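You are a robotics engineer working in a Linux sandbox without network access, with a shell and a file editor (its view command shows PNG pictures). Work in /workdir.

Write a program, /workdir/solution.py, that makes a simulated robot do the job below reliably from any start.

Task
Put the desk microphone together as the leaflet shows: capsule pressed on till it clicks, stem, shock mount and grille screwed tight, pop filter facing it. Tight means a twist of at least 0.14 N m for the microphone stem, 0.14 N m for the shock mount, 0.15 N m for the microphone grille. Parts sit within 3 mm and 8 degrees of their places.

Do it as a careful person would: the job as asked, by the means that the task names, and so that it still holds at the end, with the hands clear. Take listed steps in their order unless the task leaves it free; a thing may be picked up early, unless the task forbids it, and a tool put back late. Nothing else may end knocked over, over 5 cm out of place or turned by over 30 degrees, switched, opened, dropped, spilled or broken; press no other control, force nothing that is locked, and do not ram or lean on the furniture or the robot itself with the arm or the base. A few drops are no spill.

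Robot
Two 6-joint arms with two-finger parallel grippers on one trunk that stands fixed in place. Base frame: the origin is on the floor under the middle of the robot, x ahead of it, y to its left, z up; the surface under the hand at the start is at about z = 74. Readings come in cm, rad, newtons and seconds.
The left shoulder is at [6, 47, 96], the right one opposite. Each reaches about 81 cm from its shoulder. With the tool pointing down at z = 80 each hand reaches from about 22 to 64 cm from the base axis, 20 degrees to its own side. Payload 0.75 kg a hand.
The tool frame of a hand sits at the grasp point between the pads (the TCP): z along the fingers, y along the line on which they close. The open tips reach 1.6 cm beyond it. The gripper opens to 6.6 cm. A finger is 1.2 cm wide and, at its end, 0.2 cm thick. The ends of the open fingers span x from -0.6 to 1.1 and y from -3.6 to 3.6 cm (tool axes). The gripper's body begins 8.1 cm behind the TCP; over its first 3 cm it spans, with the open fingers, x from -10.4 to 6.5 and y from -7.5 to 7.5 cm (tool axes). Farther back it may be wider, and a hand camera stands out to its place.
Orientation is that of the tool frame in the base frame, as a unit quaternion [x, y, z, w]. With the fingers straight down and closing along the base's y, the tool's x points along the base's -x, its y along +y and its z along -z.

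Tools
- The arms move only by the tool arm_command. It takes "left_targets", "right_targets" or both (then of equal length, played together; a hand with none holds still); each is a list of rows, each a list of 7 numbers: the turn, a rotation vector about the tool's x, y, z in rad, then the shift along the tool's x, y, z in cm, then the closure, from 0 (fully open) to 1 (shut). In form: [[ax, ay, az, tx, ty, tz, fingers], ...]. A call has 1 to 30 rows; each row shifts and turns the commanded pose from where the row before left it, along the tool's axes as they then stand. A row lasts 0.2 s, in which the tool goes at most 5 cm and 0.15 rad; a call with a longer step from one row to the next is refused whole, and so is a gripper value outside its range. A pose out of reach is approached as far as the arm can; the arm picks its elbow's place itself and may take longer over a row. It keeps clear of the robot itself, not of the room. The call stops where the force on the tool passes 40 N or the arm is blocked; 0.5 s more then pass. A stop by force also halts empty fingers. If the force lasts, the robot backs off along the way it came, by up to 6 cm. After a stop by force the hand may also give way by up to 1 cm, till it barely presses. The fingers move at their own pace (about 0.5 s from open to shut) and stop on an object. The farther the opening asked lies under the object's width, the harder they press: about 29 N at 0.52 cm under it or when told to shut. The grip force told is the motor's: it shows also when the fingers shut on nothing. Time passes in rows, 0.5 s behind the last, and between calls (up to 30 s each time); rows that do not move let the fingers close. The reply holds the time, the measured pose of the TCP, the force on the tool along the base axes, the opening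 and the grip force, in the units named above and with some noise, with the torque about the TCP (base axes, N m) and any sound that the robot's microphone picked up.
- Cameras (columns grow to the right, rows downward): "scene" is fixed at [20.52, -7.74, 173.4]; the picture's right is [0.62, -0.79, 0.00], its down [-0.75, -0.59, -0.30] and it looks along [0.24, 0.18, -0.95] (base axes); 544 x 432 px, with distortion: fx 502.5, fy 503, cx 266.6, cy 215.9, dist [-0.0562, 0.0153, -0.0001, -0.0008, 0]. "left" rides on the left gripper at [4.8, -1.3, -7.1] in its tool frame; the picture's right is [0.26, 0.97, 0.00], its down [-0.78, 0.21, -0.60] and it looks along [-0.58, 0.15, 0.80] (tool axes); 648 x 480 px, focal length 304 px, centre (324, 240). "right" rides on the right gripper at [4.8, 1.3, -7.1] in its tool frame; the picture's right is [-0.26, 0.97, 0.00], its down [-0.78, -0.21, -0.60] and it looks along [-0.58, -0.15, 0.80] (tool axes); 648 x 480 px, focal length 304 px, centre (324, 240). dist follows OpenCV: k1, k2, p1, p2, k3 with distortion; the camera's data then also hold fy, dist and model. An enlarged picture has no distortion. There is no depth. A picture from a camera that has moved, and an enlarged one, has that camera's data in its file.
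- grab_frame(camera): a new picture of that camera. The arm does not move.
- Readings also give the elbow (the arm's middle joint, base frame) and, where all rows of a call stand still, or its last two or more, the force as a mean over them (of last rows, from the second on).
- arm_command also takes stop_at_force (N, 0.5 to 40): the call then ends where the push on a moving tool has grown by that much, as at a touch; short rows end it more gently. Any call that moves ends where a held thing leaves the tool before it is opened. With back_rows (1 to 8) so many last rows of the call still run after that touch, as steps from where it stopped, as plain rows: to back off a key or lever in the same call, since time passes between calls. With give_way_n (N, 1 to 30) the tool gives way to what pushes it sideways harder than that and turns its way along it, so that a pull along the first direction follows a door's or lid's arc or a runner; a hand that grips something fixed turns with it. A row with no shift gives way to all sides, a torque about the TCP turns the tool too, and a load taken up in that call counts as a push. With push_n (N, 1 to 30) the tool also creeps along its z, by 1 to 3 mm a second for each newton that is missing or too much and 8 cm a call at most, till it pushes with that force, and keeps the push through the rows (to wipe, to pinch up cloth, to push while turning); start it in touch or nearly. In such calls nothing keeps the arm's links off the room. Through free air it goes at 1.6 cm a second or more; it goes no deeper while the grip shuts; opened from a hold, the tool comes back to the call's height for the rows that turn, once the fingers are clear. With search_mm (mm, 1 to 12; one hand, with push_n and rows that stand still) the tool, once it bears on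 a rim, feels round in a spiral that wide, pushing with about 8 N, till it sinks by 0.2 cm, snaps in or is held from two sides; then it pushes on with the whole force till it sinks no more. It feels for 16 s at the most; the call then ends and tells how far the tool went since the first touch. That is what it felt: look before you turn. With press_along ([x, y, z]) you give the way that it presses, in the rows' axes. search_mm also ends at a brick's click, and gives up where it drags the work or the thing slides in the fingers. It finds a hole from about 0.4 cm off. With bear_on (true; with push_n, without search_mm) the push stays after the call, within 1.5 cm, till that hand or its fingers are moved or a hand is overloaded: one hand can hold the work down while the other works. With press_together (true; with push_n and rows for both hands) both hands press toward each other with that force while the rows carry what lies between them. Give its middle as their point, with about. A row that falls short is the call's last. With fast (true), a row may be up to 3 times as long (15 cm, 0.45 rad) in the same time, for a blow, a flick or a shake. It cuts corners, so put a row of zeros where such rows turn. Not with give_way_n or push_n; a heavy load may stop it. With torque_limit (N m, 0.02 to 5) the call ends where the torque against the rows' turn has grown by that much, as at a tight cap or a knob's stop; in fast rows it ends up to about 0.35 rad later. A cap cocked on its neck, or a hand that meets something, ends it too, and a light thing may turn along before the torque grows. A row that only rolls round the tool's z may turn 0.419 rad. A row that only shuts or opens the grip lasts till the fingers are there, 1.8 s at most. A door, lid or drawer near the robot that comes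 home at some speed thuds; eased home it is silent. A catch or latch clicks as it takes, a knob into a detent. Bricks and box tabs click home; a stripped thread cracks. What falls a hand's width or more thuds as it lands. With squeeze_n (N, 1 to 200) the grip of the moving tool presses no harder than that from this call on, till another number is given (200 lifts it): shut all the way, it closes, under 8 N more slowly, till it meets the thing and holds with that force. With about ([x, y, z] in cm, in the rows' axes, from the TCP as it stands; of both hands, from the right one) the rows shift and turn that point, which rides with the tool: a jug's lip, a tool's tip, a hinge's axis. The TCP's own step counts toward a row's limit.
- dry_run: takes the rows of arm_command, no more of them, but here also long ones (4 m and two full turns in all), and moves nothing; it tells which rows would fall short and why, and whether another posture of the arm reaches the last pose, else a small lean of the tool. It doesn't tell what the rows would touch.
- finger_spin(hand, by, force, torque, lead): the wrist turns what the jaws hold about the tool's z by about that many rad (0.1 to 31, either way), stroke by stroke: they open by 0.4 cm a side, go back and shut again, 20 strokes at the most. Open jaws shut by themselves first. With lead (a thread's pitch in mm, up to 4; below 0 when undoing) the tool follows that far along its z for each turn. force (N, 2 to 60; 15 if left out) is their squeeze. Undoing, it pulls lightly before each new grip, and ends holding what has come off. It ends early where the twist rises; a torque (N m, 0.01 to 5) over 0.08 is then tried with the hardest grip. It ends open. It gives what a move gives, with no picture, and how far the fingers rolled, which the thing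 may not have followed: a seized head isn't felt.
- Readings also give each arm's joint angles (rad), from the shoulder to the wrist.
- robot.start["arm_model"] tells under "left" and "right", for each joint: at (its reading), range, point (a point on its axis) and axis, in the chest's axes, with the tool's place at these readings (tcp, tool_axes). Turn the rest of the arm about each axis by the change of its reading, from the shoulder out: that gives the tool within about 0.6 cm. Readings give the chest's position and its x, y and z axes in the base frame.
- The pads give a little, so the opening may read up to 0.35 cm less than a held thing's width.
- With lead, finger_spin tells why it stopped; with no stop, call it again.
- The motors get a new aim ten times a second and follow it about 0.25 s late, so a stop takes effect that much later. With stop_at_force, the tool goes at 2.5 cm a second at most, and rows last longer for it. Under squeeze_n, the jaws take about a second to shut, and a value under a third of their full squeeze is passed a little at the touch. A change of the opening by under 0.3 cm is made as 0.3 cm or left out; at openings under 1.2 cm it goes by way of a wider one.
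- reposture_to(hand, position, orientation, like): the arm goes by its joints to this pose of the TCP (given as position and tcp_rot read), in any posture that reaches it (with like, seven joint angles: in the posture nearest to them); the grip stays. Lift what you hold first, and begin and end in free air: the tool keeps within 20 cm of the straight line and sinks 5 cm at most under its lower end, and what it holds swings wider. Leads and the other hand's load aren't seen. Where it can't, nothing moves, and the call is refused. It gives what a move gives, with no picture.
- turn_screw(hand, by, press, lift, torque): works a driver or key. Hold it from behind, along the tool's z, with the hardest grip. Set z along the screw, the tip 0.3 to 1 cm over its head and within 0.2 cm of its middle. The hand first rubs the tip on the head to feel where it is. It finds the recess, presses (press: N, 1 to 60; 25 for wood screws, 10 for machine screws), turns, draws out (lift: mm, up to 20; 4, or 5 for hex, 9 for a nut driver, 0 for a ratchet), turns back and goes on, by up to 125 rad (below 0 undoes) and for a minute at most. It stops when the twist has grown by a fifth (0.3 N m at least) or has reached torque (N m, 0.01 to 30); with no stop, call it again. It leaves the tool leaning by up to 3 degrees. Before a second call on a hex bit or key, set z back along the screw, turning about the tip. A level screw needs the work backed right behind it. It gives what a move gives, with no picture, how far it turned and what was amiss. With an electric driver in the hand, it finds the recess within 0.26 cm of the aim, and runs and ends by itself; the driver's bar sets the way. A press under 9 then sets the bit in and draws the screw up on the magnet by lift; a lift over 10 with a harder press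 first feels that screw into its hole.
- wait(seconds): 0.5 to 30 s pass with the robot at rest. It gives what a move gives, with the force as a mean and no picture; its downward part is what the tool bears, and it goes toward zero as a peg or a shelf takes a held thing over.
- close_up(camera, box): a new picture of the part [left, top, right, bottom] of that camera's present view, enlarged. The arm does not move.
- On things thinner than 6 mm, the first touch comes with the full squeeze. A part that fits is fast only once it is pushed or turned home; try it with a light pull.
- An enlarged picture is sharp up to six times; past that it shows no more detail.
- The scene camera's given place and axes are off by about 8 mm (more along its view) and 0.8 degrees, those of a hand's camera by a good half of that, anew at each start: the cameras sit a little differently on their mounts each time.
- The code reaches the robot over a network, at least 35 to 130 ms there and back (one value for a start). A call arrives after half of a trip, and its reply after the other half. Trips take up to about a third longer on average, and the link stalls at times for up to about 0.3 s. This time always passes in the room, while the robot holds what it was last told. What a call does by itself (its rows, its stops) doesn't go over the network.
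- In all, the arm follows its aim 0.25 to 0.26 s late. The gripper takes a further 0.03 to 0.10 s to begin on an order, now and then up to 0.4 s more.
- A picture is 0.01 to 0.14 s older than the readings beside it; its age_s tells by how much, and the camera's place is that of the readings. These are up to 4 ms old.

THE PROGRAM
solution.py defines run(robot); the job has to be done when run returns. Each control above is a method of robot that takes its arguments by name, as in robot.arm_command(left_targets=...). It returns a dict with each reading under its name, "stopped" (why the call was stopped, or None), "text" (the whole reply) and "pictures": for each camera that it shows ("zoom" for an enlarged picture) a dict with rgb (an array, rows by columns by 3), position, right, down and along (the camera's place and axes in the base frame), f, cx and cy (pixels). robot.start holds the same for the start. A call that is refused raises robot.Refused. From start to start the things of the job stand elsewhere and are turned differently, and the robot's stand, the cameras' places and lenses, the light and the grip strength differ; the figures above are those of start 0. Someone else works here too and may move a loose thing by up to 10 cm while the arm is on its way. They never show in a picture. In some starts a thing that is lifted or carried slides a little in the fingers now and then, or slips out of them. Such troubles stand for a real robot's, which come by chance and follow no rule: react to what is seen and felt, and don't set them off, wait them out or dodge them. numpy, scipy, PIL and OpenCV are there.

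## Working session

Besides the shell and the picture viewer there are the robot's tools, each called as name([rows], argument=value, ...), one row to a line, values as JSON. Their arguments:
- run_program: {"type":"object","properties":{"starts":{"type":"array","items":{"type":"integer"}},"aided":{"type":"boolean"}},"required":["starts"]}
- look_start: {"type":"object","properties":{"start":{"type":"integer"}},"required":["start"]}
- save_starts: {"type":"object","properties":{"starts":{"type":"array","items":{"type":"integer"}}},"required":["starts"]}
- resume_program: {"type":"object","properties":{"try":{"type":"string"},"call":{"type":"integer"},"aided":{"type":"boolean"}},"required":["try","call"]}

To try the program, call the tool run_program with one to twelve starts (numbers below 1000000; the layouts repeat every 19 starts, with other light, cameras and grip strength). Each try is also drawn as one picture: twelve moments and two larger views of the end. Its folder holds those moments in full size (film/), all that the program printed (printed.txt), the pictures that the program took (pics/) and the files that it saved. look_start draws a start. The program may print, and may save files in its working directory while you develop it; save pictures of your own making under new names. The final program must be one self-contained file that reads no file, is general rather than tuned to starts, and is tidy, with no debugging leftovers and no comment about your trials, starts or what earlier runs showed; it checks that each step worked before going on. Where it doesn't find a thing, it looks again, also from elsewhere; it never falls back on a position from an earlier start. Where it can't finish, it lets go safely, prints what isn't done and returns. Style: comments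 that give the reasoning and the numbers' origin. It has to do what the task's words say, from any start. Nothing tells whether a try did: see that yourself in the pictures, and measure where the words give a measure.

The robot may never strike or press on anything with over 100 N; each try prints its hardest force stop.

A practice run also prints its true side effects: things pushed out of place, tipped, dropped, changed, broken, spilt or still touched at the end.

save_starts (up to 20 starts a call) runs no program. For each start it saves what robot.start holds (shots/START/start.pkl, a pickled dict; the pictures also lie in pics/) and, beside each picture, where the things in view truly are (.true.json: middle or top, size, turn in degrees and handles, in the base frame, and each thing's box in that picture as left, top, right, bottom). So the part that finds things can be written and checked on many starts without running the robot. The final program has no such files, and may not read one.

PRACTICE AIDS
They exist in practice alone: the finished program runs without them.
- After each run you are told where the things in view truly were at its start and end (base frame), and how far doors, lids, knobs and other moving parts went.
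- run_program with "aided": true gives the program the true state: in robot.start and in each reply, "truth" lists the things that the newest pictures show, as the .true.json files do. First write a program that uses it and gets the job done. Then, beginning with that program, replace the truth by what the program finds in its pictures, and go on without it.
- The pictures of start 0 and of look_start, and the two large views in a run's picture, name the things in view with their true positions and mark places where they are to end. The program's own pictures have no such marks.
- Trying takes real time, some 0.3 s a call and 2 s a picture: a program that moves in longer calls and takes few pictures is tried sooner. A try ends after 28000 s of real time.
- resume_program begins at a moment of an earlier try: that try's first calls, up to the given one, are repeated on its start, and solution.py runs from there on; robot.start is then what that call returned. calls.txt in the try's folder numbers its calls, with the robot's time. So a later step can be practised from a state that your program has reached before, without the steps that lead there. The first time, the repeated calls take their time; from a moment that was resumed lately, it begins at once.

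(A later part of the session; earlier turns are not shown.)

```bash
cd /workdir && ls && ls src && wc -l src/* && cat mk.sh && cat dev/wrap.py && cat tmp/inject.py
```

```text
dev
last.sh
lg.sh
log.txt
mk.sh
mont.py
pics
runs
shots
solution.py
src
start0
sub.py
sum.sh
tmp
a_head.py
b_shapes.py
c_vision.py
d_arm.py
e_cell.py
f_plan.py
g_hand.py
h_join.py
i_job.py
    98 src/a_head.py
   187 src/b_shapes.py
   317 src/c_vision.py
   297 src/d_arm.py
   272 src/e_cell.py
   312 src/f_plan.py
   159 src/g_hand.py
   264 src/h_join.py
   192 src/i_job.py
  2098 total
#!/bin/bash
# mk.sh [final | RUN CALL [extra.py]]
cd /workdir; cat src/[a-i]_*.py > solution.py
if [ "$1" != final ]; then cat dev/wrap.py >> solution.py
  if [ -n "$1" ]; then echo "RESUME=('$1',$2,True)" >> solution.py; [ -n "$3" ] && cat $3 >> solution.py; else echo "RESUME=None" >> solution.py; fi
fi
python3 -c "import solution" ; rm -f log.txt


# ======== DEV WRAPPER
import pickle, time, os, sys, glob, traceback, resource
np.set_printoptions(suppress=True, linewidth=220, precision=2)
LOG = open('log.txt', 'w')
class Dev: lines = set(); calls = 0; t = 0; truth = {}; fits = []; pics = []; n = 0; job = None; cpu0 = time.process_time(); t0 = time.time()
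def log(*a): print(f'{Dev.calls:4d} {Dev.t:5.0f}', *a, file=LOG, flush=True)
NAMES={'microphone base':'base','microphone stem':'stem','shock mount':'mount','microphone body':'body','microphone capsule':'capsule','microphone grille':'grille','foam windshield':'foam','pop filter post':'post','pop filter':'filter','peg board':'board'}
def truth_pose(t):
    T = turn(UP * t['yaw'] * DEG) @ turn(Y * t['tilt'] * DEG); return placed(T, t['centre'] - T[:3, 2] * t['size'][2] / 2)
def tr(n):
    t = Dev.truth.get(n); return t and (t['centre'], t['yaw'], t['tilt'])
def err(n, T):
    t = Dev.truth.get(n)
    return None if t is None else (apply(T, UP * t['size'][2] / 2) - t['centre']).round(2)
class Proxy:
    def __init__(s, r): s.r = r; s.start = r.start; s.Refused = r.Refused
    def __getattr__(s, k):
        f = getattr(s.r, k)
        def call(**kw):
            r = f(**kw); Dev.calls += 1; Dev.t = r.get('time', Dev.t)
            if 'pictures' in r and r['pictures']:
                Dev.truth = {NAMES[t['name']]: t for t in r.get('truth') or [] if t['name'] in NAMES}; Dev.n += 1; Dev.raw = next(iter(r['pictures'].values()))['position']
            if r.get('stopped') and 'torque grew' not in r['stopped']: log('   STOP', r['stopped'][:150])
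            for l in r.get('text', '').split('\n'):
                if 'leant' in l or 'out of reach' in l or 'struck' in l: log('   NOTE', l[:170])
            if r.get('heard'): log('   HEARD', r['heard'])
            return r
        return call
def draw(pic, solids, T, size=300):
    o = (255 * (pic.smooth / 255) ** .7).astype('u1')
    uv = pic.outline(solids, T, 4 / pic.scale(T[:3, 3]))[1]
    if not len(uv): return cv2.resize(o, (size, size))
    c = (uv.min(0) + uv.max(0)) / 2; k = min(3, .75 * size / np.ptp(uv, axis=0).max().clip(1))
    o = cv2.warpAffine(o, np.c_[np.eye(2) * k, size / 2 - k * c], (size, size), flags=cv2.INTER_CUBIC)
    for u in (uv - c) * k + size / 2: cv2.circle(o, tuple((u * 16).astype(int).tolist()), 12, (255, 0, 0), -1, cv2.LINE_AA, 4)
    return o
_bf = best_fit
def best_fit(pictures, solids, guess, sigma, *a, **k):
    f = _bf(pictures, solids, guess, sigma, *a, **k); picture = pictures[0]
    if len(pictures) > 1: return f
    pass; n = next((n for n in SHAPES if SHAPES[n] is solids), 'foam' if len(solids) == 2 else 'built'); who = sys._getframe(1).f_code.co_name.replace('<genexpr>', sys._getframe(2).f_code.co_name[:4] + ('LS' if sys._getframe(1).f_locals.get('drop') else 'L' if max(sigma[:2]) > .1 else ''))
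    d = difference(guess, f.pose); m = 'base' if n == 'built' else n; tag = f'{Dev.calls:04d}_{who}_{n}'
    log(f'   {who} {n} q{f.quality:.2f} l{f.length:.0f} d', (d[:3] / DEG).round(1), d[3:], 'err', err(m, f.pose), 'tilt', Dev.truth.get(m, {}).get('tilt'), 'pic', Dev.n)
    os.makedirs('fits', exist_ok=True); im = draw(picture, solids, f.pose); cv2.putText(im, f'{tag} {f.quality:.2f}', (3, 12), 0, .42, (255, 255, 0), 1, cv2.LINE_AA); cv2.imwrite(f'fits/{tag}.jpg', im[..., ::-1])
    pickle.dump(dict(raw=Dev.raw, n=Dev.n, f=picture.focal, c=picture.centre, pose=picture.pose, name=n, guess=guess, sigma=sigma, a=a, k=k, fit=f.pose, truth=Dev.truth, fast=list(Dev.job.fast),
        blockers=[(next(((m, i) for m in SHAPES for i, x in enumerate(SHAPES[m]) if x is s), None) or ('finger', ([x for _, x in FINGERS] + GRIPPER).index(s)), T) for s, T in picture.blockers]), open(f'fits/{tag}.pkl', 'wb'))
    return f
def desc(w):
    T = w.pose @ w.grasp.tool; return f"{w.arm.side[0]} lean{np.degrees(np.arcsin(-T[2,0])):.0f} c{w.cost:.1f} at{w.pose[:3,3].round(1)} q{w.arm.chain.angles(T).round(1)}"
def checkpoint(job, tag):
    if not (tag == 'explored' or SAVE): return
    r = job.robot; job.robot = job.left.robot = job.right.robot = None
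    job.left.picture = job.right.picture = None; F = job.calibration.fingers; job.calibration.fingers = {}
    class P(pickle.Pickler):
        def reducer_override(s, o):
            return (str, ('@' + o.__name__,)) if False else NotImplemented
        def persistent_id(s, o): return o.__name__ if isinstance(o, type) and globals().get(o.__name__) is o and o.__module__ == __name__ else None
    P(open(f'state_{Dev.calls}.pkl', 'wb')).dump(job); job.robot = job.left.robot = job.right.robot = r; job.calibration.fingers = F
    log('CHECKPOINT', tag, f'cpu {time.process_time()-Dev.cpu0:.0f} real {time.time()-Dev.t0:.0f} mem {resource.getrusage(0).ru_maxrss>>10}')
def hook(cls, name, before=None, after=None):
    f = getattr(cls, name, None)
    if f is None: return
    def g(self, *a, **k):
        if before: before(self, *a, **k)
        r = f(self, *a, **k)
        if after: after(self, r, *a, **k)
        return r
    setattr(cls, name, g)
def show_poses(j, *a, **k):
    j.robot.grab_frame(camera='scene') if AIDED else 0
    log('poses', *[f'{n}{j.poses[n][:2,3].round()}{"" if j.poses[n][2,2]>.9 else "L"}:{err(n, j.poses[n])}' for n in j.poses], 'others', len(j.others))
AIDED = False; SAVE = False
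hook(Job, 'calibrate', after=lambda j, r, *a: log('calibrated', len(j.calibration.sightings), 'rms', j.calibration.misfit(np.r_[j.left.errors, j.right.errors, j.calibration.change])[:6*len(j.calibration.sightings)].std().round(2), *[(a.errors[:6] / DEG).round(1) for a in j.arms], err('base', j.calibration.base())))
hook(Job, 'explore', after=lambda j, r: (show_poses(j), checkpoint(j, 'explored')))
hook(Job, 'survey', before=lambda j, *a: checkpoint(j, 'survey'), after=show_poses)
hook(Job, 'choose_site', after=lambda j, r: log('site', apply(j.site, STUD)))
hook(Job, 'grip', before=lambda j, n, w: (checkpoint(j, 'grip ' + n), log('GRIP', n, desc(w))), after=lambda j, r, n, w: log('   gap', w.arm.read('finger_gap')))
hook(Job, 'put', before=lambda j, w: log('PUT', desc(w)))
hook(Job, 'insert', before=lambda j, n, w: log('INSERT', n, desc(w)))
hook(Job, 'fasten', before=lambda j, n: (checkpoint(j, 'fasten ' + n)))
hook(Job, 'tap', after=lambda j, r, arm, goal, spot, rim, deep: log('   tap', spot[:2], 'at', (arm.pose - goal)[:3, 3], 'F', arm.read('force')))
hook(Job, 'let_go', before=lambda j, arm, *a: log('   let go', arm.side, arm.load, arm.load and (arm.pose @ arm.held)[:3, 3], 'F', arm.read('force')))
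TW = []
hook(Arm, 'lower', after=lambda a, r, goal, deepest, give=.25: (give != .25 or a.gap == 0 and not a.load) and log('   lowered', round(r, 2), 'of', round(deepest, 2), 'F', a.read('force')))
hook(Job, 'close_at', after=lambda j, r, arm, T, n, w: n in j.built and n != 'base' and log('   close', n, apply(inverse(arm.pose), middle(n, j.poses[n]))))
hook(Job, 'outlook', after=lambda j, r, arm, T: log('   outlook', round(float((r - T)[:3, 3] @ T[:3, 1]), 1), round(float(norm((r - T)[:3, 3])), 1)))
hook(Job, 'examine', before=lambda j, n: log('   examine', n, middle(n, j.poses[n])), after=lambda j, r, n: log('   stance', n, *([round(np.degrees(np.arccos(np.clip(j.poses[n][2, 2], -1, 1)))), err(n, j.poses[n])] if n in j.poses else ['REFUTED']), tr(n)))
_col = Picture.colouring
def _colouring(p, n, T):
    r = _col(p, n, T)
    if sys._getframe(1).f_code.co_name == 'check_seat': log('   colour', n, round(r[0], 2))
    return r
Picture.colouring = _colouring
hook(Job, 'twist', after=lambda j, r, arm: TW.append(round(float(r), 2)))
hook(Job, 'stroke', after=lambda j, r, arm: (log('   stroke', r, f'end {-np.dot(arm.read("wrist_torque"), arm.pose[:3, 2]):.2f} roll {arm.q[5]:.2f} gap', arm.read('finger_gap'), arm.pose[:3, 3], 'F', arm.read('force'), TW), TW.clear()))
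hook(Job, 'recover', before=lambda j, *a: log('TROUBLE', *a))
def print(*a, **k):
    import builtins
    e = sys.exc_info()[1]
    if e is not None and not isinstance(e, Trouble): log('Error', traceback.format_exc()[-900:])
    builtins.print(*a, **k)
_init = Trouble.__init__
def _trouble(s, *a): _init(s, *a); log('!! trouble:', *a)
Trouble.__init__ = _trouble
hook(Job, '__init__', after=lambda j, r, robot: setattr(Dev, 'job', j))
_run = run
def run(robot):
    global AIDED
    AIDED = 'truth' in robot.start
    proxy = Proxy(robot)
    try:
        if RESUME:
            class U(pickle.Unpickler):
                def persistent_load(s, n): return globals()[n]
            job = Dev.job = U(open(f'/workdir/runs/{RESUME[0]}/state_{RESUME[1]}.pkl', 'rb')).load(); Dev.calls = RESUME[1]; AIDED = RESUME[2]; job.explored = True
            job.robot = job.left.robot = job.right.robot = proxy
            resumed(job)
        else:
            _run(proxy)
    except BaseException:
        log(traceback.format_exc()[-1500:])
    log('END', Dev.job.fast, f'cpu {time.process_time()-Dev.cpu0:.0f} real {time.time()-Dev.t0:.0f} mem {resource.getrusage(0).ru_maxrss>>10}')
def resumed(job): job.persist()
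_insert = Job.insert
def insert(job, name, way):
    if not hasattr(job, 'todo'):
        job.rng = np.random.default_rng(int(abs(job.poses['base'][0, 3]) * 1000)); job.todo = {*map(str, job.rng.permutation(ORDER[:-1])[:3]), 'filter'}
    if name in job.todo:
        job.todo.remove(name); arm = way.arm; job.carried.add(name)
        path = job.route(arm, arm.chain.angles(arm.chain.within(shift(4 * UP) @ way.pose @ way.grasp.tool, .3))); k = int(job.rng.integers(2, max(3, len(path) - 2) if job.rng.random() < .6 else 5))
        arm.follow(path[:k]); z = (arm.pose @ arm.held)[:3, 3]; arm.gap = OPEN; arm.follow(path[k:k + 2]); arm.fingers(0); job.robot.wait(seconds=3); job.robot.grab_frame(camera='scene')
        log('RESULT DROP', name, 'from', z, 'to', tr(name))
        raise Trouble('dropped')
    _insert(job, name, way)
Job.insert = insert
```

```bash
cd /workdir && cat src/a_head.py src/b_shapes.py src/c_vision.py
```

```text
"""Put the desk microphone together, in the leaflet's order.

The scene camera finds the parts. Each arm then calibrates itself on pictures of the base, because its
readings are off by degrees and the joints take a part from about 0.15 cm only. The base is slid to where
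the right hand can stand upright over it. Each part is then fetched, measured in the fingers, felt onto
its seat, screwed or pressed home, and looked at again.

Units: cm, rad, N. A pose is a 4 x 4 matrix in the base frame.
"""
import collections
import contextlib
import copy
import itertools
import math

import cv2
import numpy as np
from scipy.ndimage import binary_erosion, distance_transform_edt
from scipy.optimize import least_squares
from scipy.spatial import ConvexHull, KDTree
from scipy.spatial.transform import Rotation

TABLE = 74.0
X, Y, UP = np.eye(3)
DEG = np.pi / 180


class Trouble(Exception):
    """A step did not go as planned; the caller looks again and retries."""


class Askew(Trouble):
    """A part sits badly on its seat or in the fingers; it is known where it is, and can be taken anew."""


# ---------------------------------------------------------------- poses

def shift(vector):
    T = np.eye(4)
    T[:3, 3] = vector
    return T


def turn(vector):
    T = np.eye(4)
    T[:3, :3] = cv2.Rodrigues(np.asarray(vector, float))[0]
    return T


def inverse(T):
    return np.linalg.inv(T)


def apply(T, points):
    return np.asarray(points, float) @ T[:3, :3].T + T[:3, 3]


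def placed(T, position):
    """The orientation of T at another position."""
    return shift(position - T[:3, 3]) @ T


def difference(A, B):
    """Turn (about A's origin) and shift that take pose A to pose B, in base axes."""
    return np.r_[Rotation.from_matrix(B[:3, :3] @ A[:3, :3].T).as_rotvec(), B[:3, 3] - A[:3, 3]]


def nudged(T, change):
    """The reverse of difference."""
    return placed(turn(change[:3]) @ T, T[:3, 3] + change[3:])


def aligning(a, b):
    """The least turn that takes direction a to direction b."""
    axis = np.cross(a, b)
    return turn(axis / (norm(axis) + 1e-12) * np.arctan2(norm(axis), a @ b))


def norm(vectors):
    return np.sqrt(np.einsum("...i,...i", vectors, vectors))


def bearing(vector):
    return np.arctan2(vector[..., 1], vector[..., 0])


def wrapped(angle, period=2 * np.pi):
    return (angle + period / 2) % period - period / 2


def hand_pose(heading, lean=0.0):
    """Fingers down with the tool's -x along heading, then leaning toward it (which lowers the camera)."""
    return turn(UP * heading) @ turn(Y * (np.pi - lean))


def grid(xs, ys):
    return np.stack(np.meshgrid(xs, ys, [0.0], indexing="ij"), -1).reshape(-1, 3)


# ---------------------------------------------------------------- shapes

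INSET = 0.02  # solids are shrunk by this much so as not to hide their own edges


class Solid:
    """A convex piece of a thing, with what is needed to draw its edges and to hide others."""

    def __init__(self, corners, paint=None):
        self.corners, self.paint = np.asarray(corners, float), paint
        self.centre = self.corners.mean(0)
        self.radius = norm(self.corners - self.centre).max()
        hull = ConvexHull(self.corners)
        planes = hull.equations
        self.planes = np.unique(planes.round(5), axis=0)
        face, side = np.nonzero(hull.neighbors > np.arange(len(planes))[:, None])
        faces = planes[np.c_[face, hull.neighbors[face, side]]]
        ends = hull.simplices[face[:, None], (side[:, None] + [1, 2]) % 3]
        bend = (faces[:, 0, :3] * faces[:, 1, :3]).sum(1)
        real = bend < 0.99999
        self.edges, self.faces = self.corners[ends[real]], faces[real]
        self.sharp = bend[real] < 0.8  # flatter bends are facets of a round face and don't show

    def moved(self, T):
        return Solid(apply(T, self.corners), self.paint)

    def distance(self, points):
        """How far outside the points lie, at the least."""
        return (np.inner(self.planes[:, :3], points).T + self.planes[:, 3]).T.max(0)

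    def skin(self):
        """Points all over the surface, at most 1 cm apart."""
        ticks = [np.linspace(a, b, int(b - a) + 2) for a, b in zip(self.corners.min(0), self.corners.max(0))]
        points = np.array(list(itertools.product(*ticks)))
        points = np.r_[self.corners, points[abs(self.distance(points) + 0.45) < 0.5]]
        return points[np.unique((points / 0.7).round(), axis=0, return_index=True)[1]]

    def depth(self, eye, rays, inset=0.0):
        """At what multiple of its length each ray from eye enters the solid, shrunk by inset (inf if it misses)."""
        normals = self.planes[:, :3]
        slopes = rays @ normals.T + 1e-12
        crossings = -(normals @ eye + self.planes[:, 3] + inset) / slopes
        enters = np.where(slopes < 0, crossings, 0).max(1)
        return np.where(enters < np.where(slopes > 0, crossings, np.inf).min(1), enters, np.inf)


def lathe(profile, y=0.0):
    angles = np.arange(32) * np.pi / 16
    return Solid([(r * np.cos(a), y + r * np.sin(a), z) for r, z in profile for a in angles])


def rod(radius, low, high, y=0.0):
    return lathe([(radius, low), (radius, high)], y)


def patch(radius, height):
    """A round hole or marking on a flat end."""
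    return rod(radius, height, height + 0.005)


def dome(radius, low, high):
    return [(0.3 + (radius - 0.3) * np.cos(a), low + (high - low) * np.sin(a)) for a in np.linspace(0, np.pi / 2, 7)]


def slab(half_x, half_y, levels, radius=0.0, y=0.0):
    """A block with upright edges rounded to radius; each level is (inset, height)."""
    return Solid([(sx * (half_x - radius - inset + radius * np.cos(a)),
                   y + sy * (half_y - radius - inset + radius * np.sin(a)), z)
                  for inset, z in levels for a in np.linspace(0, np.pi / 2, 7) for sx in (-1, 1) for sy in (-1, 1)])


def square_peg(low, high, y=0.0):
    return slab(0.4, 0.4, [(0, low), (0, high - 0.2), (0.1, high)], y=y)


def disc(radius, half):
    angles = np.arange(48) * np.pi / 24
    return Solid([(radius * np.cos(a), y, 6 + radius * np.sin(a)) for a in angles for y in (-half, half)])


def outline(solids, eye, spacing):
    """Points along the edges that show from eye, and the edges' directions there."""
    points, directions = [], []
    for solid in solids:
        front = solid.faces[..., :3] @ eye + solid.faces[..., 3] > 0
        edges = solid.edges[(front[:, 0] != front[:, 1]) | (solid.sharp & front.all(1))]
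        spans = edges[:, 1] - edges[:, 0]
        run = np.r_[0, np.cumsum(norm(spans))]
        at = np.arange(spacing / 2, run[-1], spacing)
        k = np.searchsorted(run, at) - 1
        directions.append(spans[k] / norm(spans[k])[:, None])
        points.append(edges[k, 0] + directions[-1] * (at - run[k])[:, None])
    points, directions = np.concatenate(points), np.concatenate(directions)
    seen = np.min([solid.depth(eye, points - eye, INSET) for solid in solids], 0) > 1
    return points[seen], directions[seen]


def depths(eye, rays, pieces, inset=0.0):
    """The depth along each ray of each of these solids, given with their poses."""
    found, directions = np.full((len(pieces), len(rays)), np.inf), rays / norm(rays)[:, None]
    for row, (solid, T) in zip(found, pieces):
        towards = apply(T, solid.centre) - eye
        close = towards @ towards - (directions @ towards) ** 2 < solid.radius ** 2
        if close.any():
            row[close] = solid.depth(apply(inverse(T), eye), rays[close] @ T[:3, :3], inset)
    return found


def painted(**groups):
    """The solids of all groups, each marked with its group's paint."""
    return [Solid(solid.corners, paint) for paint, solids in groups.items() for solid in solids]


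# All sizes were fitted to the edges in hand-camera pictures. A part's origin is the middle of its underside.
STUD = np.array([0, 1.65, 0])  # the microphone's axis on the base
PEG = np.array([0, -4.98, 0])  # the post's axis on the base
SHAPES = {
    "base": painted(grey=[slab(5.47, 7.13, [(0, 0.07), (0, 1.06), (0.04, 1.14), (0.12, 1.18)], 2.18),
                          lathe([(1.79, 1.18), (1.39, 2.03)], STUD[1])],
                    steel=[lathe([(0.33, 2.03), (0.33, 3.0), (0.26, 3.1)], STUD[1]), square_peg(1.18, 2.7, PEG[1])]),
    "stem": painted(steel=[rod(1.35, 0.03, 1.28), rod(0.91, 1.28, 3.65),
                           lathe([(0.35, 3.65), (0.35, 4.45), (0.28, 4.55)])], hole=[patch(0.36, 0.025)]),
    "mount": painted(black=[rod(1.5, 0.07, 1.45), rod(2.45, 1.45, 4.33), rod(2.88, 2.75, 3.2)],
                     hole=[patch(2.13, 4.33), patch(0.36, 0.065)]),
    "body": painted(champagne=[rod(2.1, 0.07, 5.49), rod(2.1, 5.92, 7.74)], black=[rod(2.1, 5.49, 5.92)],
                    steel=[lathe([(1.73, 7.74), (1.73, 8.18), (1.62, 8.38)])],
                    brass=[lathe([(0.27, 8.38), (0.27, 8.87), (0.19, 9.07)])]),
    "capsule": painted(brass=[lathe([(1.05, 0.07), (1.05, 1.54), (0.89, 1.83)])], black=[patch(0.75, 1.83)],
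                       hole=[patch(0.28, 0.065)]),
    "grille": painted(steel=[lathe([(2.1, 0.07)] + dome(2.1, 3.17, 4.46))], hole=[patch(1.76, 0.065)]),
    "foam": painted(blue=[lathe([(2.83, 0.07)] + dome(2.83, 3.86, 5.73)), patch(2.15, 0.065)]),
    "post": painted(black=[slab(0.88, 0.88, [(0, 0.04), (0, 2.13)]), rod(0.78, 9.81, 10.19)],
                    steel=[rod(0.58, 2.13, 9.81), square_peg(10.19, 11.67)]),
    "filter": painted(black=[slab(0.87, 0.87, [(0, 0.04), (0, 2.01)]), disc(3.97, 0.39)], grey=[disc(3.48, 0.395)]),
    "board": painted(wood=[slab(8, 3, [(0, 0.07), (0, 1.08)])]
                     + [square_peg(1.08, 2.45).moved(shift(x * X)) for x in (-5, 3.5)]),
}

# At first the post and the filter stand on the board's pegs; the three are looked for as one shape.
RACKED = {"board": np.eye(4), "post": shift([-5, 0, 1.25]), "filter": shift([3.5, 0, 1.25])}
SHAPES["rack"] = [solid.moved(T) for name, T in RACKED.items() for solid in SHAPES[name]]
CORNERS = {name: np.concatenate([solid.corners for solid in solids]) for name, solids in SHAPES.items()}
HEIGHT = {name: corners[:, 2].max() for name, corners in CORNERS.items()}
RADIUS = {name: norm(corners[:, :2]).max() for name, corners in CORNERS.items()}
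SKIN = {name: np.concatenate([solid.skin() for solid in solids]) for name, solids in SHAPES.items()}
ROUND = ("stem", "mount", "body", "capsule", "grille", "foam")
PLATES = SHAPES["base"][0], SHAPES["board"][0]  # a part may come to lie on these
CUPS = ("mount", "capsule", "grille", "foam")  # these can also stand on their heads

# Each paint's brightness, blueness and redness (logs of ratios to the table's) in many pictures: mean and spread.
TINTS = {"black": ((-1.1, 0.17, -0.05), (0.45, 0.28, 0.1)), "blue": ((-0.75, 1.15, -0.43), (0.5, 0.35, 0.17)),
         "brass": ((-0.55, -0.8, 0.13), (0.45, 0.45, 0.1)), "champagne": ((-0.3, -0.14, 0.03), (0.35, 0.17, 0.06)),
         "grey": ((-0.66, 0.39, -0.13), (0.25, 0.14, 0.06)), "hole": ((-1.8, 0.0, 0.0), (0.7, 0.8, 0.25)),
         "steel": ((-0.2, 0.22, -0.08), (0.45, 0.17, 0.065)), "wood": ((-0.4, -0.28, 0.13), (0.25, 0.12, 0.05))}

# One finger, from its pad outward (y), as four cross-sections from the tip to the gripper's body.
FINGER = np.array([[(x, y, z) for x in xs for y in (-0.08, back)] for xs, back, z in (
    ((0, 1.2), 0.2, 1.6), ((-0.55, 1.9), 0.9, -1.5), ((-1.0, 2.6), 2.0, -3.7), ((-1.8, 2.6), 2.4, -8))])
FINGERS = [(side, Solid(FINGER[k:k + 2].reshape(-1, 3) * [1, side, 1])) for side in (-1, 1) for k in range(3)]
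# The lines that outline an open finger in its hand's pictures: the tip, the pad's far edge and the back.
FINGER_LINES = np.array([[(0.2, 3.23, 1.56), (0.9, 3.23, 1.56)], [(0.05, 3.23, 1.4), (-0.4, 3.23, -1.05)],
                         [(1.21, 2.95, 1.4), (1.74, 3.84, -1.05)]])
# The gripper's rail, camera and motor block, from the robot's description and from pictures of it.
GRIPPER = [Solid(list(itertools.product(*spans))) for spans in (
    ((-2.8, 2.8), (-7.5, 7.5), (-11.5, -8.1)), ((2.8, 6.8), (-3, 3), (-12, -6.8)), ((-10.4, 2.8), (-3.5, 3.5), (-15, -10.2)))]
GRIPPER_SKIN = np.concatenate([np.linspace(*solid.edges.swapaxes(0, 1), 6).reshape(-1, 3) for solid in GRIPPER])


def finger_pieces(tool, gap):
    """The solids of a hand's fingers, each with its pose."""
    return [(solid, tool @ shift(Y * side * gap / 2)) for side, solid in FINGERS]


def middle(name, T):
    return apply(T, UP * HEIGHT[name] / 2)


def resting(name, spot, heading=0.0, tilt=0.0):
    """The part's pose on the table with its middle over spot, its axis tipped toward heading."""
    T = turn(UP * heading) @ turn(Y * tilt) @ turn(UP * np.pi / 2 * (name == "filter"))  # the filter falls on its face
    return shift(np.r_[spot[:2] - middle(name, T)[:2], TABLE + 0.07 - apply(T, CORNERS[name])[:, 2].min()]) @ T


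def levelled(name, T):
    """The pose of a standing part, set exactly upright on the table."""
    return shift(np.r_[middle(name, T)[:2], TABLE]) @ turn(UP * bearing(T[:, 0]))

# ---------------------------------------------------------------- pictures

DESK = grid(np.arange(26, 66, 2), np.arange(-44, 30, 2)) + UP * TABLE  # mostly bare table


def camera_pose(data):
    T = shift(data["position"])
    T[:3, :3] = Rotation.from_matrix(np.c_[data["right"], data["down"], data["along"]]).as_matrix()
    return T


def dimness(colours):
    """A gain that lifts edges on dark parts to about the strength of those on bright ones."""
    return 8 / np.sqrt(colours.mean(-1) + 4)


def facings(normals):
    """Which of eight directions each edge faces."""
    return np.round(bearing(normals) * 8 / np.pi).astype(int) % 8


class Picture:
    """A pinhole picture, its camera's pose, and the solids (with their poses) known to be in the way."""

    def __init__(self, data, pose, blockers=()):
        self.pose, self.blockers = pose, list(blockers)
        self.focal, self.centre = data["f"], np.array([data["cx"], data["cy"]])
        self.size = np.array(data["rgb"].shape[1::-1])
        self.smooth = cv2.GaussianBlur(data["rgb"].astype("f4"), (0, 0), 1.0)

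        # The strength of the edges that face each of eight directions, capped so that all clear ones count alike.
        across, down = (cv2.Sobel(self.smooth, -1, *order) / 8 for order in ((1, 0), (0, 1)))
        gain = dimness(self.smooth)
        along = [norm(across * math.cos(k * np.pi / 8) + down * math.sin(k * np.pi / 8)) * gain for k in range(8)]
        levels = (np.clip((along[k] - 0.7 * along[k - 4] - 1) * 64, 0, 255).astype(np.uint8) for k in range(8))
        self.facing = np.array([cv2.dilate(level, None) for level in levels])

        # Each pixel's brightness, blueness and redness, as logs of ratios to the table's colour.
        logs, pixels = np.log(self.smooth + 4), self.project(DESK)
        seen = self.sees(DESK)
        table = np.median(self.lookup(logs, pixels[seen]) if seen.any() else logs.reshape(-1, 3), 0)
        self.tints = (logs - table) @ np.array([[1 / 3, -1, 1], [1 / 3, 0, -1], [1 / 3, 1, 0]], "f4")
< truncated lines 329-341 >
...re) / self.focal, 2, 1, -1) @ self.pose[:3, :3].T

    def onto(self, pixel, height):
        """The point at that height which the pixel shows (a far one if it looks upward)."""
        ray = self.ray(pixel)
        return self.eye + ray * (height - self.eye[2]) / min(ray[2], -1e-3)

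    def scale(self, point):
        """Pixels per cm at that point."""
        return self.focal / norm(point - self.eye)

    def inside(self, pixels, border=3):
        return ((pixels > border) & (pixels < self.size - 1 - border)).all(-1)

    def lookup(self, image, pixels):
        pixels = np.clip(pixels + 0.5, 0, self.size - 1).astype(int)
        return image[pixels[..., 1], pixels[..., 0]]

    def sees(self, points):
        return self.inside(self.project(points)) & (depths(self.eye, points - self.eye, self.blockers, INSET) > 1).all(0)

    def behind(self, pieces):
        """The same picture, with these solids in the way too."""
        other = copy.copy(self)
        other.blockers = self.blockers + pieces
        return other

    def shows(self, name, T):
        """Whether most of the part would be in view at that pose."""
        points = apply(T, SKIN[name][::len(SKIN[name]) // 20])
        return self.sees(points).mean() > 0.6

    def colouring(self, name, T):
        """The share of the part that has the right colour at that pose, and the share of bare table round it."""
        corners, margin = self.project(apply(T, CORNERS[name])), 0.7 * self.scale(T[:3, 3])
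        pixels = grid(*np.linspace(corners.min(0) - margin, corners.max(0) + margin, 36).T)[:, :2]
        pixels = pixels[self.inside(pixels)]
        found = depths(self.eye, self.ray(pixels), [(solid, T) for solid in SHAPES[name]] + self.blockers)
        missed, right, total = found.min(0) == np.inf, 0, 1e-9
        for paint, (mean, spread) in TINTS.items():
            own = np.isin(found.argmin(0), [k for k, solid in enumerate(SHAPES[name]) if solid.paint == paint])
            fitting = norm((self.lookup(self.tints, pixels[own & ~missed]) - mean) / spread) < 2.3
            if len(fitting):  # by the root of its area, so that a small patch of another paint counts too
                right, total = right + fitting.mean() * len(fitting) ** 0.5, total + len(fitting) ** 0.5
        return right / total, self.lookup(self.bare, pixels[missed]).sum() / max(1, missed.sum())

    def mask(self, pieces):
        """The pixels covered by these solids, each with its pose."""
        mask = np.zeros(self.size[::-1], np.uint8)
        for solid, T in pieces:
            corners = apply(T, solid.corners)
            if ((corners - self.eye) @ self.pose[:3, 2]).max() > 1:
                cv2.fillConvexPoly(mask, cv2.convexHull(self.project(corners).round().astype("i4")), 1)
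        return mask

    def outline(self, solids, T, spacing):
        """The visible edge points of a shape at pose T, their pixels and the edges' normals in the picture."""
        points, directions = outline(solids, apply(inverse(T), self.eye), spacing)
        points = apply(T, points)
        pixels = self.project(points)
        along = self.project(points + 0.01 * directions @ T[:3, :3].T) - pixels
        normals = along[:, ::-1] * [1, -1] / (norm(along)[:, None] + 1e-9)
        seen = np.flatnonzero(self.sees(points))
        cells = (pixels[seen] / (0.7 * spacing * self.scale(T[:3, 3]))).round() @ [1, 10000]
        seen = np.sort(seen[np.unique(cells, return_index=True)[1]])  # edges that fall on one another count once
        return points[seen], pixels[seen], normals[seen]

    def match(self, pixels, normals, radius):
        """The best mean strength of edges along an outline moved by up to radius (px), and that move."""
        width = 2 * int(radius) + 1
        scores = sum(cv2.getRectSubPix(self.facing[way], (width, width), pixel, patchType=cv2.CV_32F)
                     for way, pixel in zip(facings(normals), pixels.round()))
        _, score, _, where = cv2.minMaxLoc(scores)
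        return score / 255 / len(pixels), np.array(where) - width // 2

    def edges(self, pixels, normals, spread):
        """How far along each normal (px) the likeliest edge lies, and a weight from its strength."""
        reach = int(3 * spread) + 2
        steps = np.arange(-reach - 1, reach + 2)
        line = pixels[:, None] + normals[:, None] * steps[:, None]
        aside = (normals[:, ::-1] * [1, -1])[:, None]
        profile = sum(cv2.remap(self.smooth, (line + k * aside).astype("f4"), None, cv2.INTER_LINEAR,
                                borderMode=cv2.BORDER_REPLICATE) for k in (-1.5, 0, 1.5)) / 3
        slope = norm(profile[:, 2:] - profile[:, :-2]) / 2
        before, here, after = slope[:, :-2], slope[:, 1:-1], slope[:, 2:]
        strength = here * dimness(profile[:, 2:-2])
        peaks = (here >= after) & (here > before) & (strength > 1.5)  # the grain stays under 1.5
        merit = peaks * np.sqrt(strength) * np.exp(-0.5 * (steps[2:-2] / spread) ** 2)
        best = np.arange(len(pixels)), merit.argmax(1)
        a, b, c = before[best], here[best], after[best]
        found = merit[best] > 0.3
        offsets = steps[2:-2][best[1]] + 0.5 * (a - c) / (a - 2 * b + c - 1e-9)
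        return np.where(found, offsets, 0), found * np.minimum(strength[best] / 8, 1)


class Fit:
    """The pose near a guess at which a shape's edges lie best on those in one or more pictures.

    sigma tells how far the guess may be off: three turns about the axes of frame, then three shifts along them.
    The search begins at start, and looks for edges as far as reach (cm) at first. length is that of the visible
    outline, quality the share of it that ends on an edge, merit the same less a toll for straying from the guess,
    and information the inverse covariance that the pictures give.
    """

    def __init__(self, pictures, solids, guess, sigma, reach=0.4, frame=None, start=None):
        frame = shift(guess[:3, 3]) if frame is None else frame
        to_frame = np.kron(np.eye(2), frame[:3, :3].T)
        to_frame[3:, :3] = frame[:3, :3].T @ np.cross(np.eye(3), (frame - guess)[:3, 3]).T
        prior = to_frame.T @ np.diag(1 / np.square(sigma)) @ to_frame
        scale = pictures[0].scale(guess[:3, 3])
        self.pose, self.information = guess if start is None else start, np.zeros((6, 6))
        self.quality = self.merit = self.length = 0.0
        close = max(1, 0.05 * scale)  # the shapes are good to about 0.05 cm
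        for spread in np.geomspace(max(reach * scale, 2), 1.5 * close, 7):
            rows = []
            for picture in pictures:
                points, pixels, normals = picture.outline(solids, self.pose, 4 / scale)
                if len(points) < 10:
                    self.length = 0.0
                    return
                motions = [np.cross(axis, points - self.pose[:3, 3]) for axis in np.eye(3)] + list(np.eye(3))
                slopes = [((picture.project(points + 1e-3 * m) - pixels) * normals).sum(1) / 1e-3 for m in motions]
                rows.append((np.transpose(slopes), *picture.edges(pixels, normals, spread)))
            J, offsets, strengths = map(np.concatenate, zip(*rows))
            change, gone, self.length = np.zeros(6), difference(guess, self.pose), len(J) * 4 / scale
            for _ in range(4):
                misses = offsets - J @ change
                weights = strengths / (1 + (2 * misses / spread) ** 2) ** 2 / spread ** 2
                self.information = J.T @ (J * weights[:, None])
                change = np.linalg.solve(self.information + prior, J.T @ (weights * offsets) - prior @ gone)
            self.pose = nudged(self.pose, change)
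        self.quality = np.mean((abs(misses) < close) & (strengths > 0.2))
        self.merit = self.quality - 0.005 * gone @ prior @ gone


DRAWS = np.random.default_rng(0).normal(0, 1.2, (20000, 6))


def best_fit(pictures, solids, guess, sigma, frame=None):
    """A single fit may cling to a shadow, or to the wrong one of two close edges. So poses are drawn from all
    over the guess's range, and fits are begun at the 24 distinct ones whose outlines lie most on edges."""
    frame = shift(guess[:3, 3]) if frame is None else frame
    best = Fit(pictures, solids, guess, sigma, 0.2, frame)
    moves, scores = np.zeros((len(DRAWS), 4, 4)) + np.eye(4), -0.005 * np.square(DRAWS).sum(1)
    moves[:, :3] = np.dstack([Rotation.from_rotvec(DRAWS[:, :3] * sigma[:3]).as_matrix(), DRAWS[:, 3:] * sigma[3:]])
    for picture in pictures:
        points, _, normals = picture.outline(solids, guess, 3 / picture.scale(guess[:3, 3]))
        if len(points) < 20:
            return best
        some = np.linspace(0, len(points) - 1, 100).astype(int)
        points, ways = apply(inverse(frame), points[some]), facings(normals[some])
        for poses, share in zip(np.split(frame @ moves, 20), np.split(scores, 20)):
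            pixels = picture.project(np.c_[points, np.ones(100)] @ poses[:, :3].transpose(0, 2, 1))
            x, y = np.clip(pixels + 0.5, 0, picture.size - 1).astype(int).T
            share += picture.facing[ways[:, None], y, x].mean(0) / 255 / len(pictures)
    moves = moves[np.argsort(-scores)[:1000]]
    places = np.array([apply(M, points[::20]) for M in moves])
    for _ in range(24):
        if len(moves):
            fit = Fit(pictures, solids, guess, sigma, 0.12, frame, frame @ moves[0] @ inverse(frame) @ guess)
            best = max(best, fit, key=lambda fit: fit.merit)
            distinct = norm(places - places[0]).max(1) > 0.1 + 0.3 * min(sigma[3], 0.7)
            moves, places = moves[distinct], places[distinct]
    return best


def sighted(picture, solids, guess, span):
    """The guess, swung about the camera to where the shape's outline matches best within span (rad).

    This is for a camera whose aim is not yet known: its error moves and rolls the whole picture.
    """
    _, pixels, normals = picture.outline(solids, guess, 6 / picture.scale(guess[:3, 3]))
    if len(pixels) < 20:
        return guess
    centre = pixels.mean(0)
    _, move, roll = max(((*picture.match((pixels - centre) @ about(2, roll)[:2, :2].T * size + centre, normals,
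                                         span * picture.focal), roll)
                         for roll in np.linspace(-span / 2, span / 2, 2 * int(span / 0.06) + 1)
                         for size in np.linspace(0.94, 1.06, 7)), key=lambda match: match[0])
    ray = picture.ray(centre) / norm(picture.ray(centre))
    swing = aligning(ray, picture.ray(centre + move)) @ turn(ray * roll)
    return shift(picture.eye) @ swing @ shift(-picture.eye) @ guess


def best_match(picture, name, guess, radius):
    """How well the part's outline matches at best when shifted level by up to radius, and the pose there."""
    centre = middle(name, guess)
    _, pixels, normals = picture.outline(SHAPES[name], guess, HEIGHT[name] ** 0.5 / 5)
    if len(pixels) < 20:
        return 0, guess
    score, move = picture.match(pixels, normals, radius * picture.scale(centre))
    return score, shift(picture.onto(picture.project(centre) + move, centre[2]) - centre) @ guess


def likeness(picture, name, fit):
    """The fit's quality, lowered where the colours are wrong or there is no table round it (as in the leaflet)."""
    right, bare = picture.colouring(name, fit.pose)
    return fit.quality * right * min(1, 0.5 + bare)


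def refined(picture, name, guess, tilting=0.01):
    """The likeness and the fit of the part, from a close guess."""
    fit = Fit([picture], SHAPES[name], guess, [tilting, tilting, 0.15, 0.5, 0.5, 0.15 + 2 * tilting])
    return likeness(picture, name, fit), fit


def evidence(picture, name, fit):
    """Of two stances with like outlines, the true one explains more edges; chance gives a likeness of 0.2."""
    return (likeness(picture, name, fit) - 0.2) * fit.length


class Calibration:
    """Sightings of the base and of the fingers by the hand cameras, and the arms' errors that explain them."""

    # Expected sizes: the readings are "2 to 6 degrees" off, the cameras half a degree and half a cm.
    SIGMA = np.r_[0.03, 0.012, 0.015, 0.05, 0.03, 0.05, [0.01] * 3, [0.5] * 3]

    def __init__(self, arms, guess):
        self.arms, self.guess, self.sightings, self.fingers = arms, guess, [], {}
        self.change = np.zeros(3)  # how the base is turned and shifted on the table, from the guess

    def base(self, change=None):
        return nudged(self.guess, np.r_[0, 0, self.change if change is None else change, 0])

    def add_base(self, arm, picture, fit):
        axes = np.kron(np.eye(2), picture.pose[:3, :3])
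        # Play in the joints adds about 0.1 degree and 0.1 cm to what the picture leaves open.
        covariance = np.linalg.inv(axes.T @ fit.information @ axes) + np.diag([0.002 ** 2] * 3 + [0.1 ** 2] * 3)
        self.sightings.append((self.arms.index(arm), arm.q - arm.errors[:6], inverse(picture.pose) @ fit.pose,
                               np.linalg.inv(np.linalg.cholesky(covariance))))
        self.solve()

    def add_fingers(self, arm, pictures):
        """In the median of pictures from many poses only the fingers stay sharp."""
        picture = copy.copy(pictures[0])
        picture.smooth = np.median([p.smooth for p in pictures], 0)
        lines = np.r_[FINGER_LINES, FINGER_LINES * [1, -1, 1]]
        points = np.linspace(lines[:, 0], lines[:, 1], 10)
        for spread in (8, 5, 3, 2):
            picture.pose = arm.on_mount(arm.errors)
            pixels = picture.project(points)
            along = np.gradient(pixels, axis=0).reshape(-1, 2)
            pixels, normals = pixels.reshape(-1, 2), along[:, ::-1] * [1, -1] / norm(along)[:, None]
            offsets, strengths = picture.edges(pixels, normals, spread)
            self.fingers[self.arms.index(arm)] = (picture, points.reshape(-1, 3), pixels + normals * offsets[:, None],
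                                                  normals * strengths[:, None] / spread)
            self.solve()

    def solve(self):
        x = least_squares(self.misfit, np.r_[self.arms[0].errors, self.arms[1].errors, self.change],
                          loss="soft_l1", f_scale=2, x_scale="jac", ftol=1e-4).x
        self.arms[0].errors, self.arms[1].errors, self.change = x[:12], x[12:24], x[24:]

    def misfit(self, x):
        errors, base = x[:24].reshape(2, 12), self.base(x[24:])
        mounts = [arm.on_mount(own) for arm, own in zip(self.arms, errors)]
        misses = [weight @ difference(seen, inverse(self.arms[k].chain.tool(q + errors[k, :6]) @ mounts[k]) @ base)
                  for k, q, seen, weight in self.sightings]
        for k, (picture, points, pixels, normals) in self.fingers.items():
            picture.pose = mounts[k]
            misses.append(((picture.project(points) - pixels) * normals).sum(1))
        return np.concatenate([*misses, (errors / self.SIGMA).ravel(), x[24:] / [0.03, 1.5, 1.5]])
```

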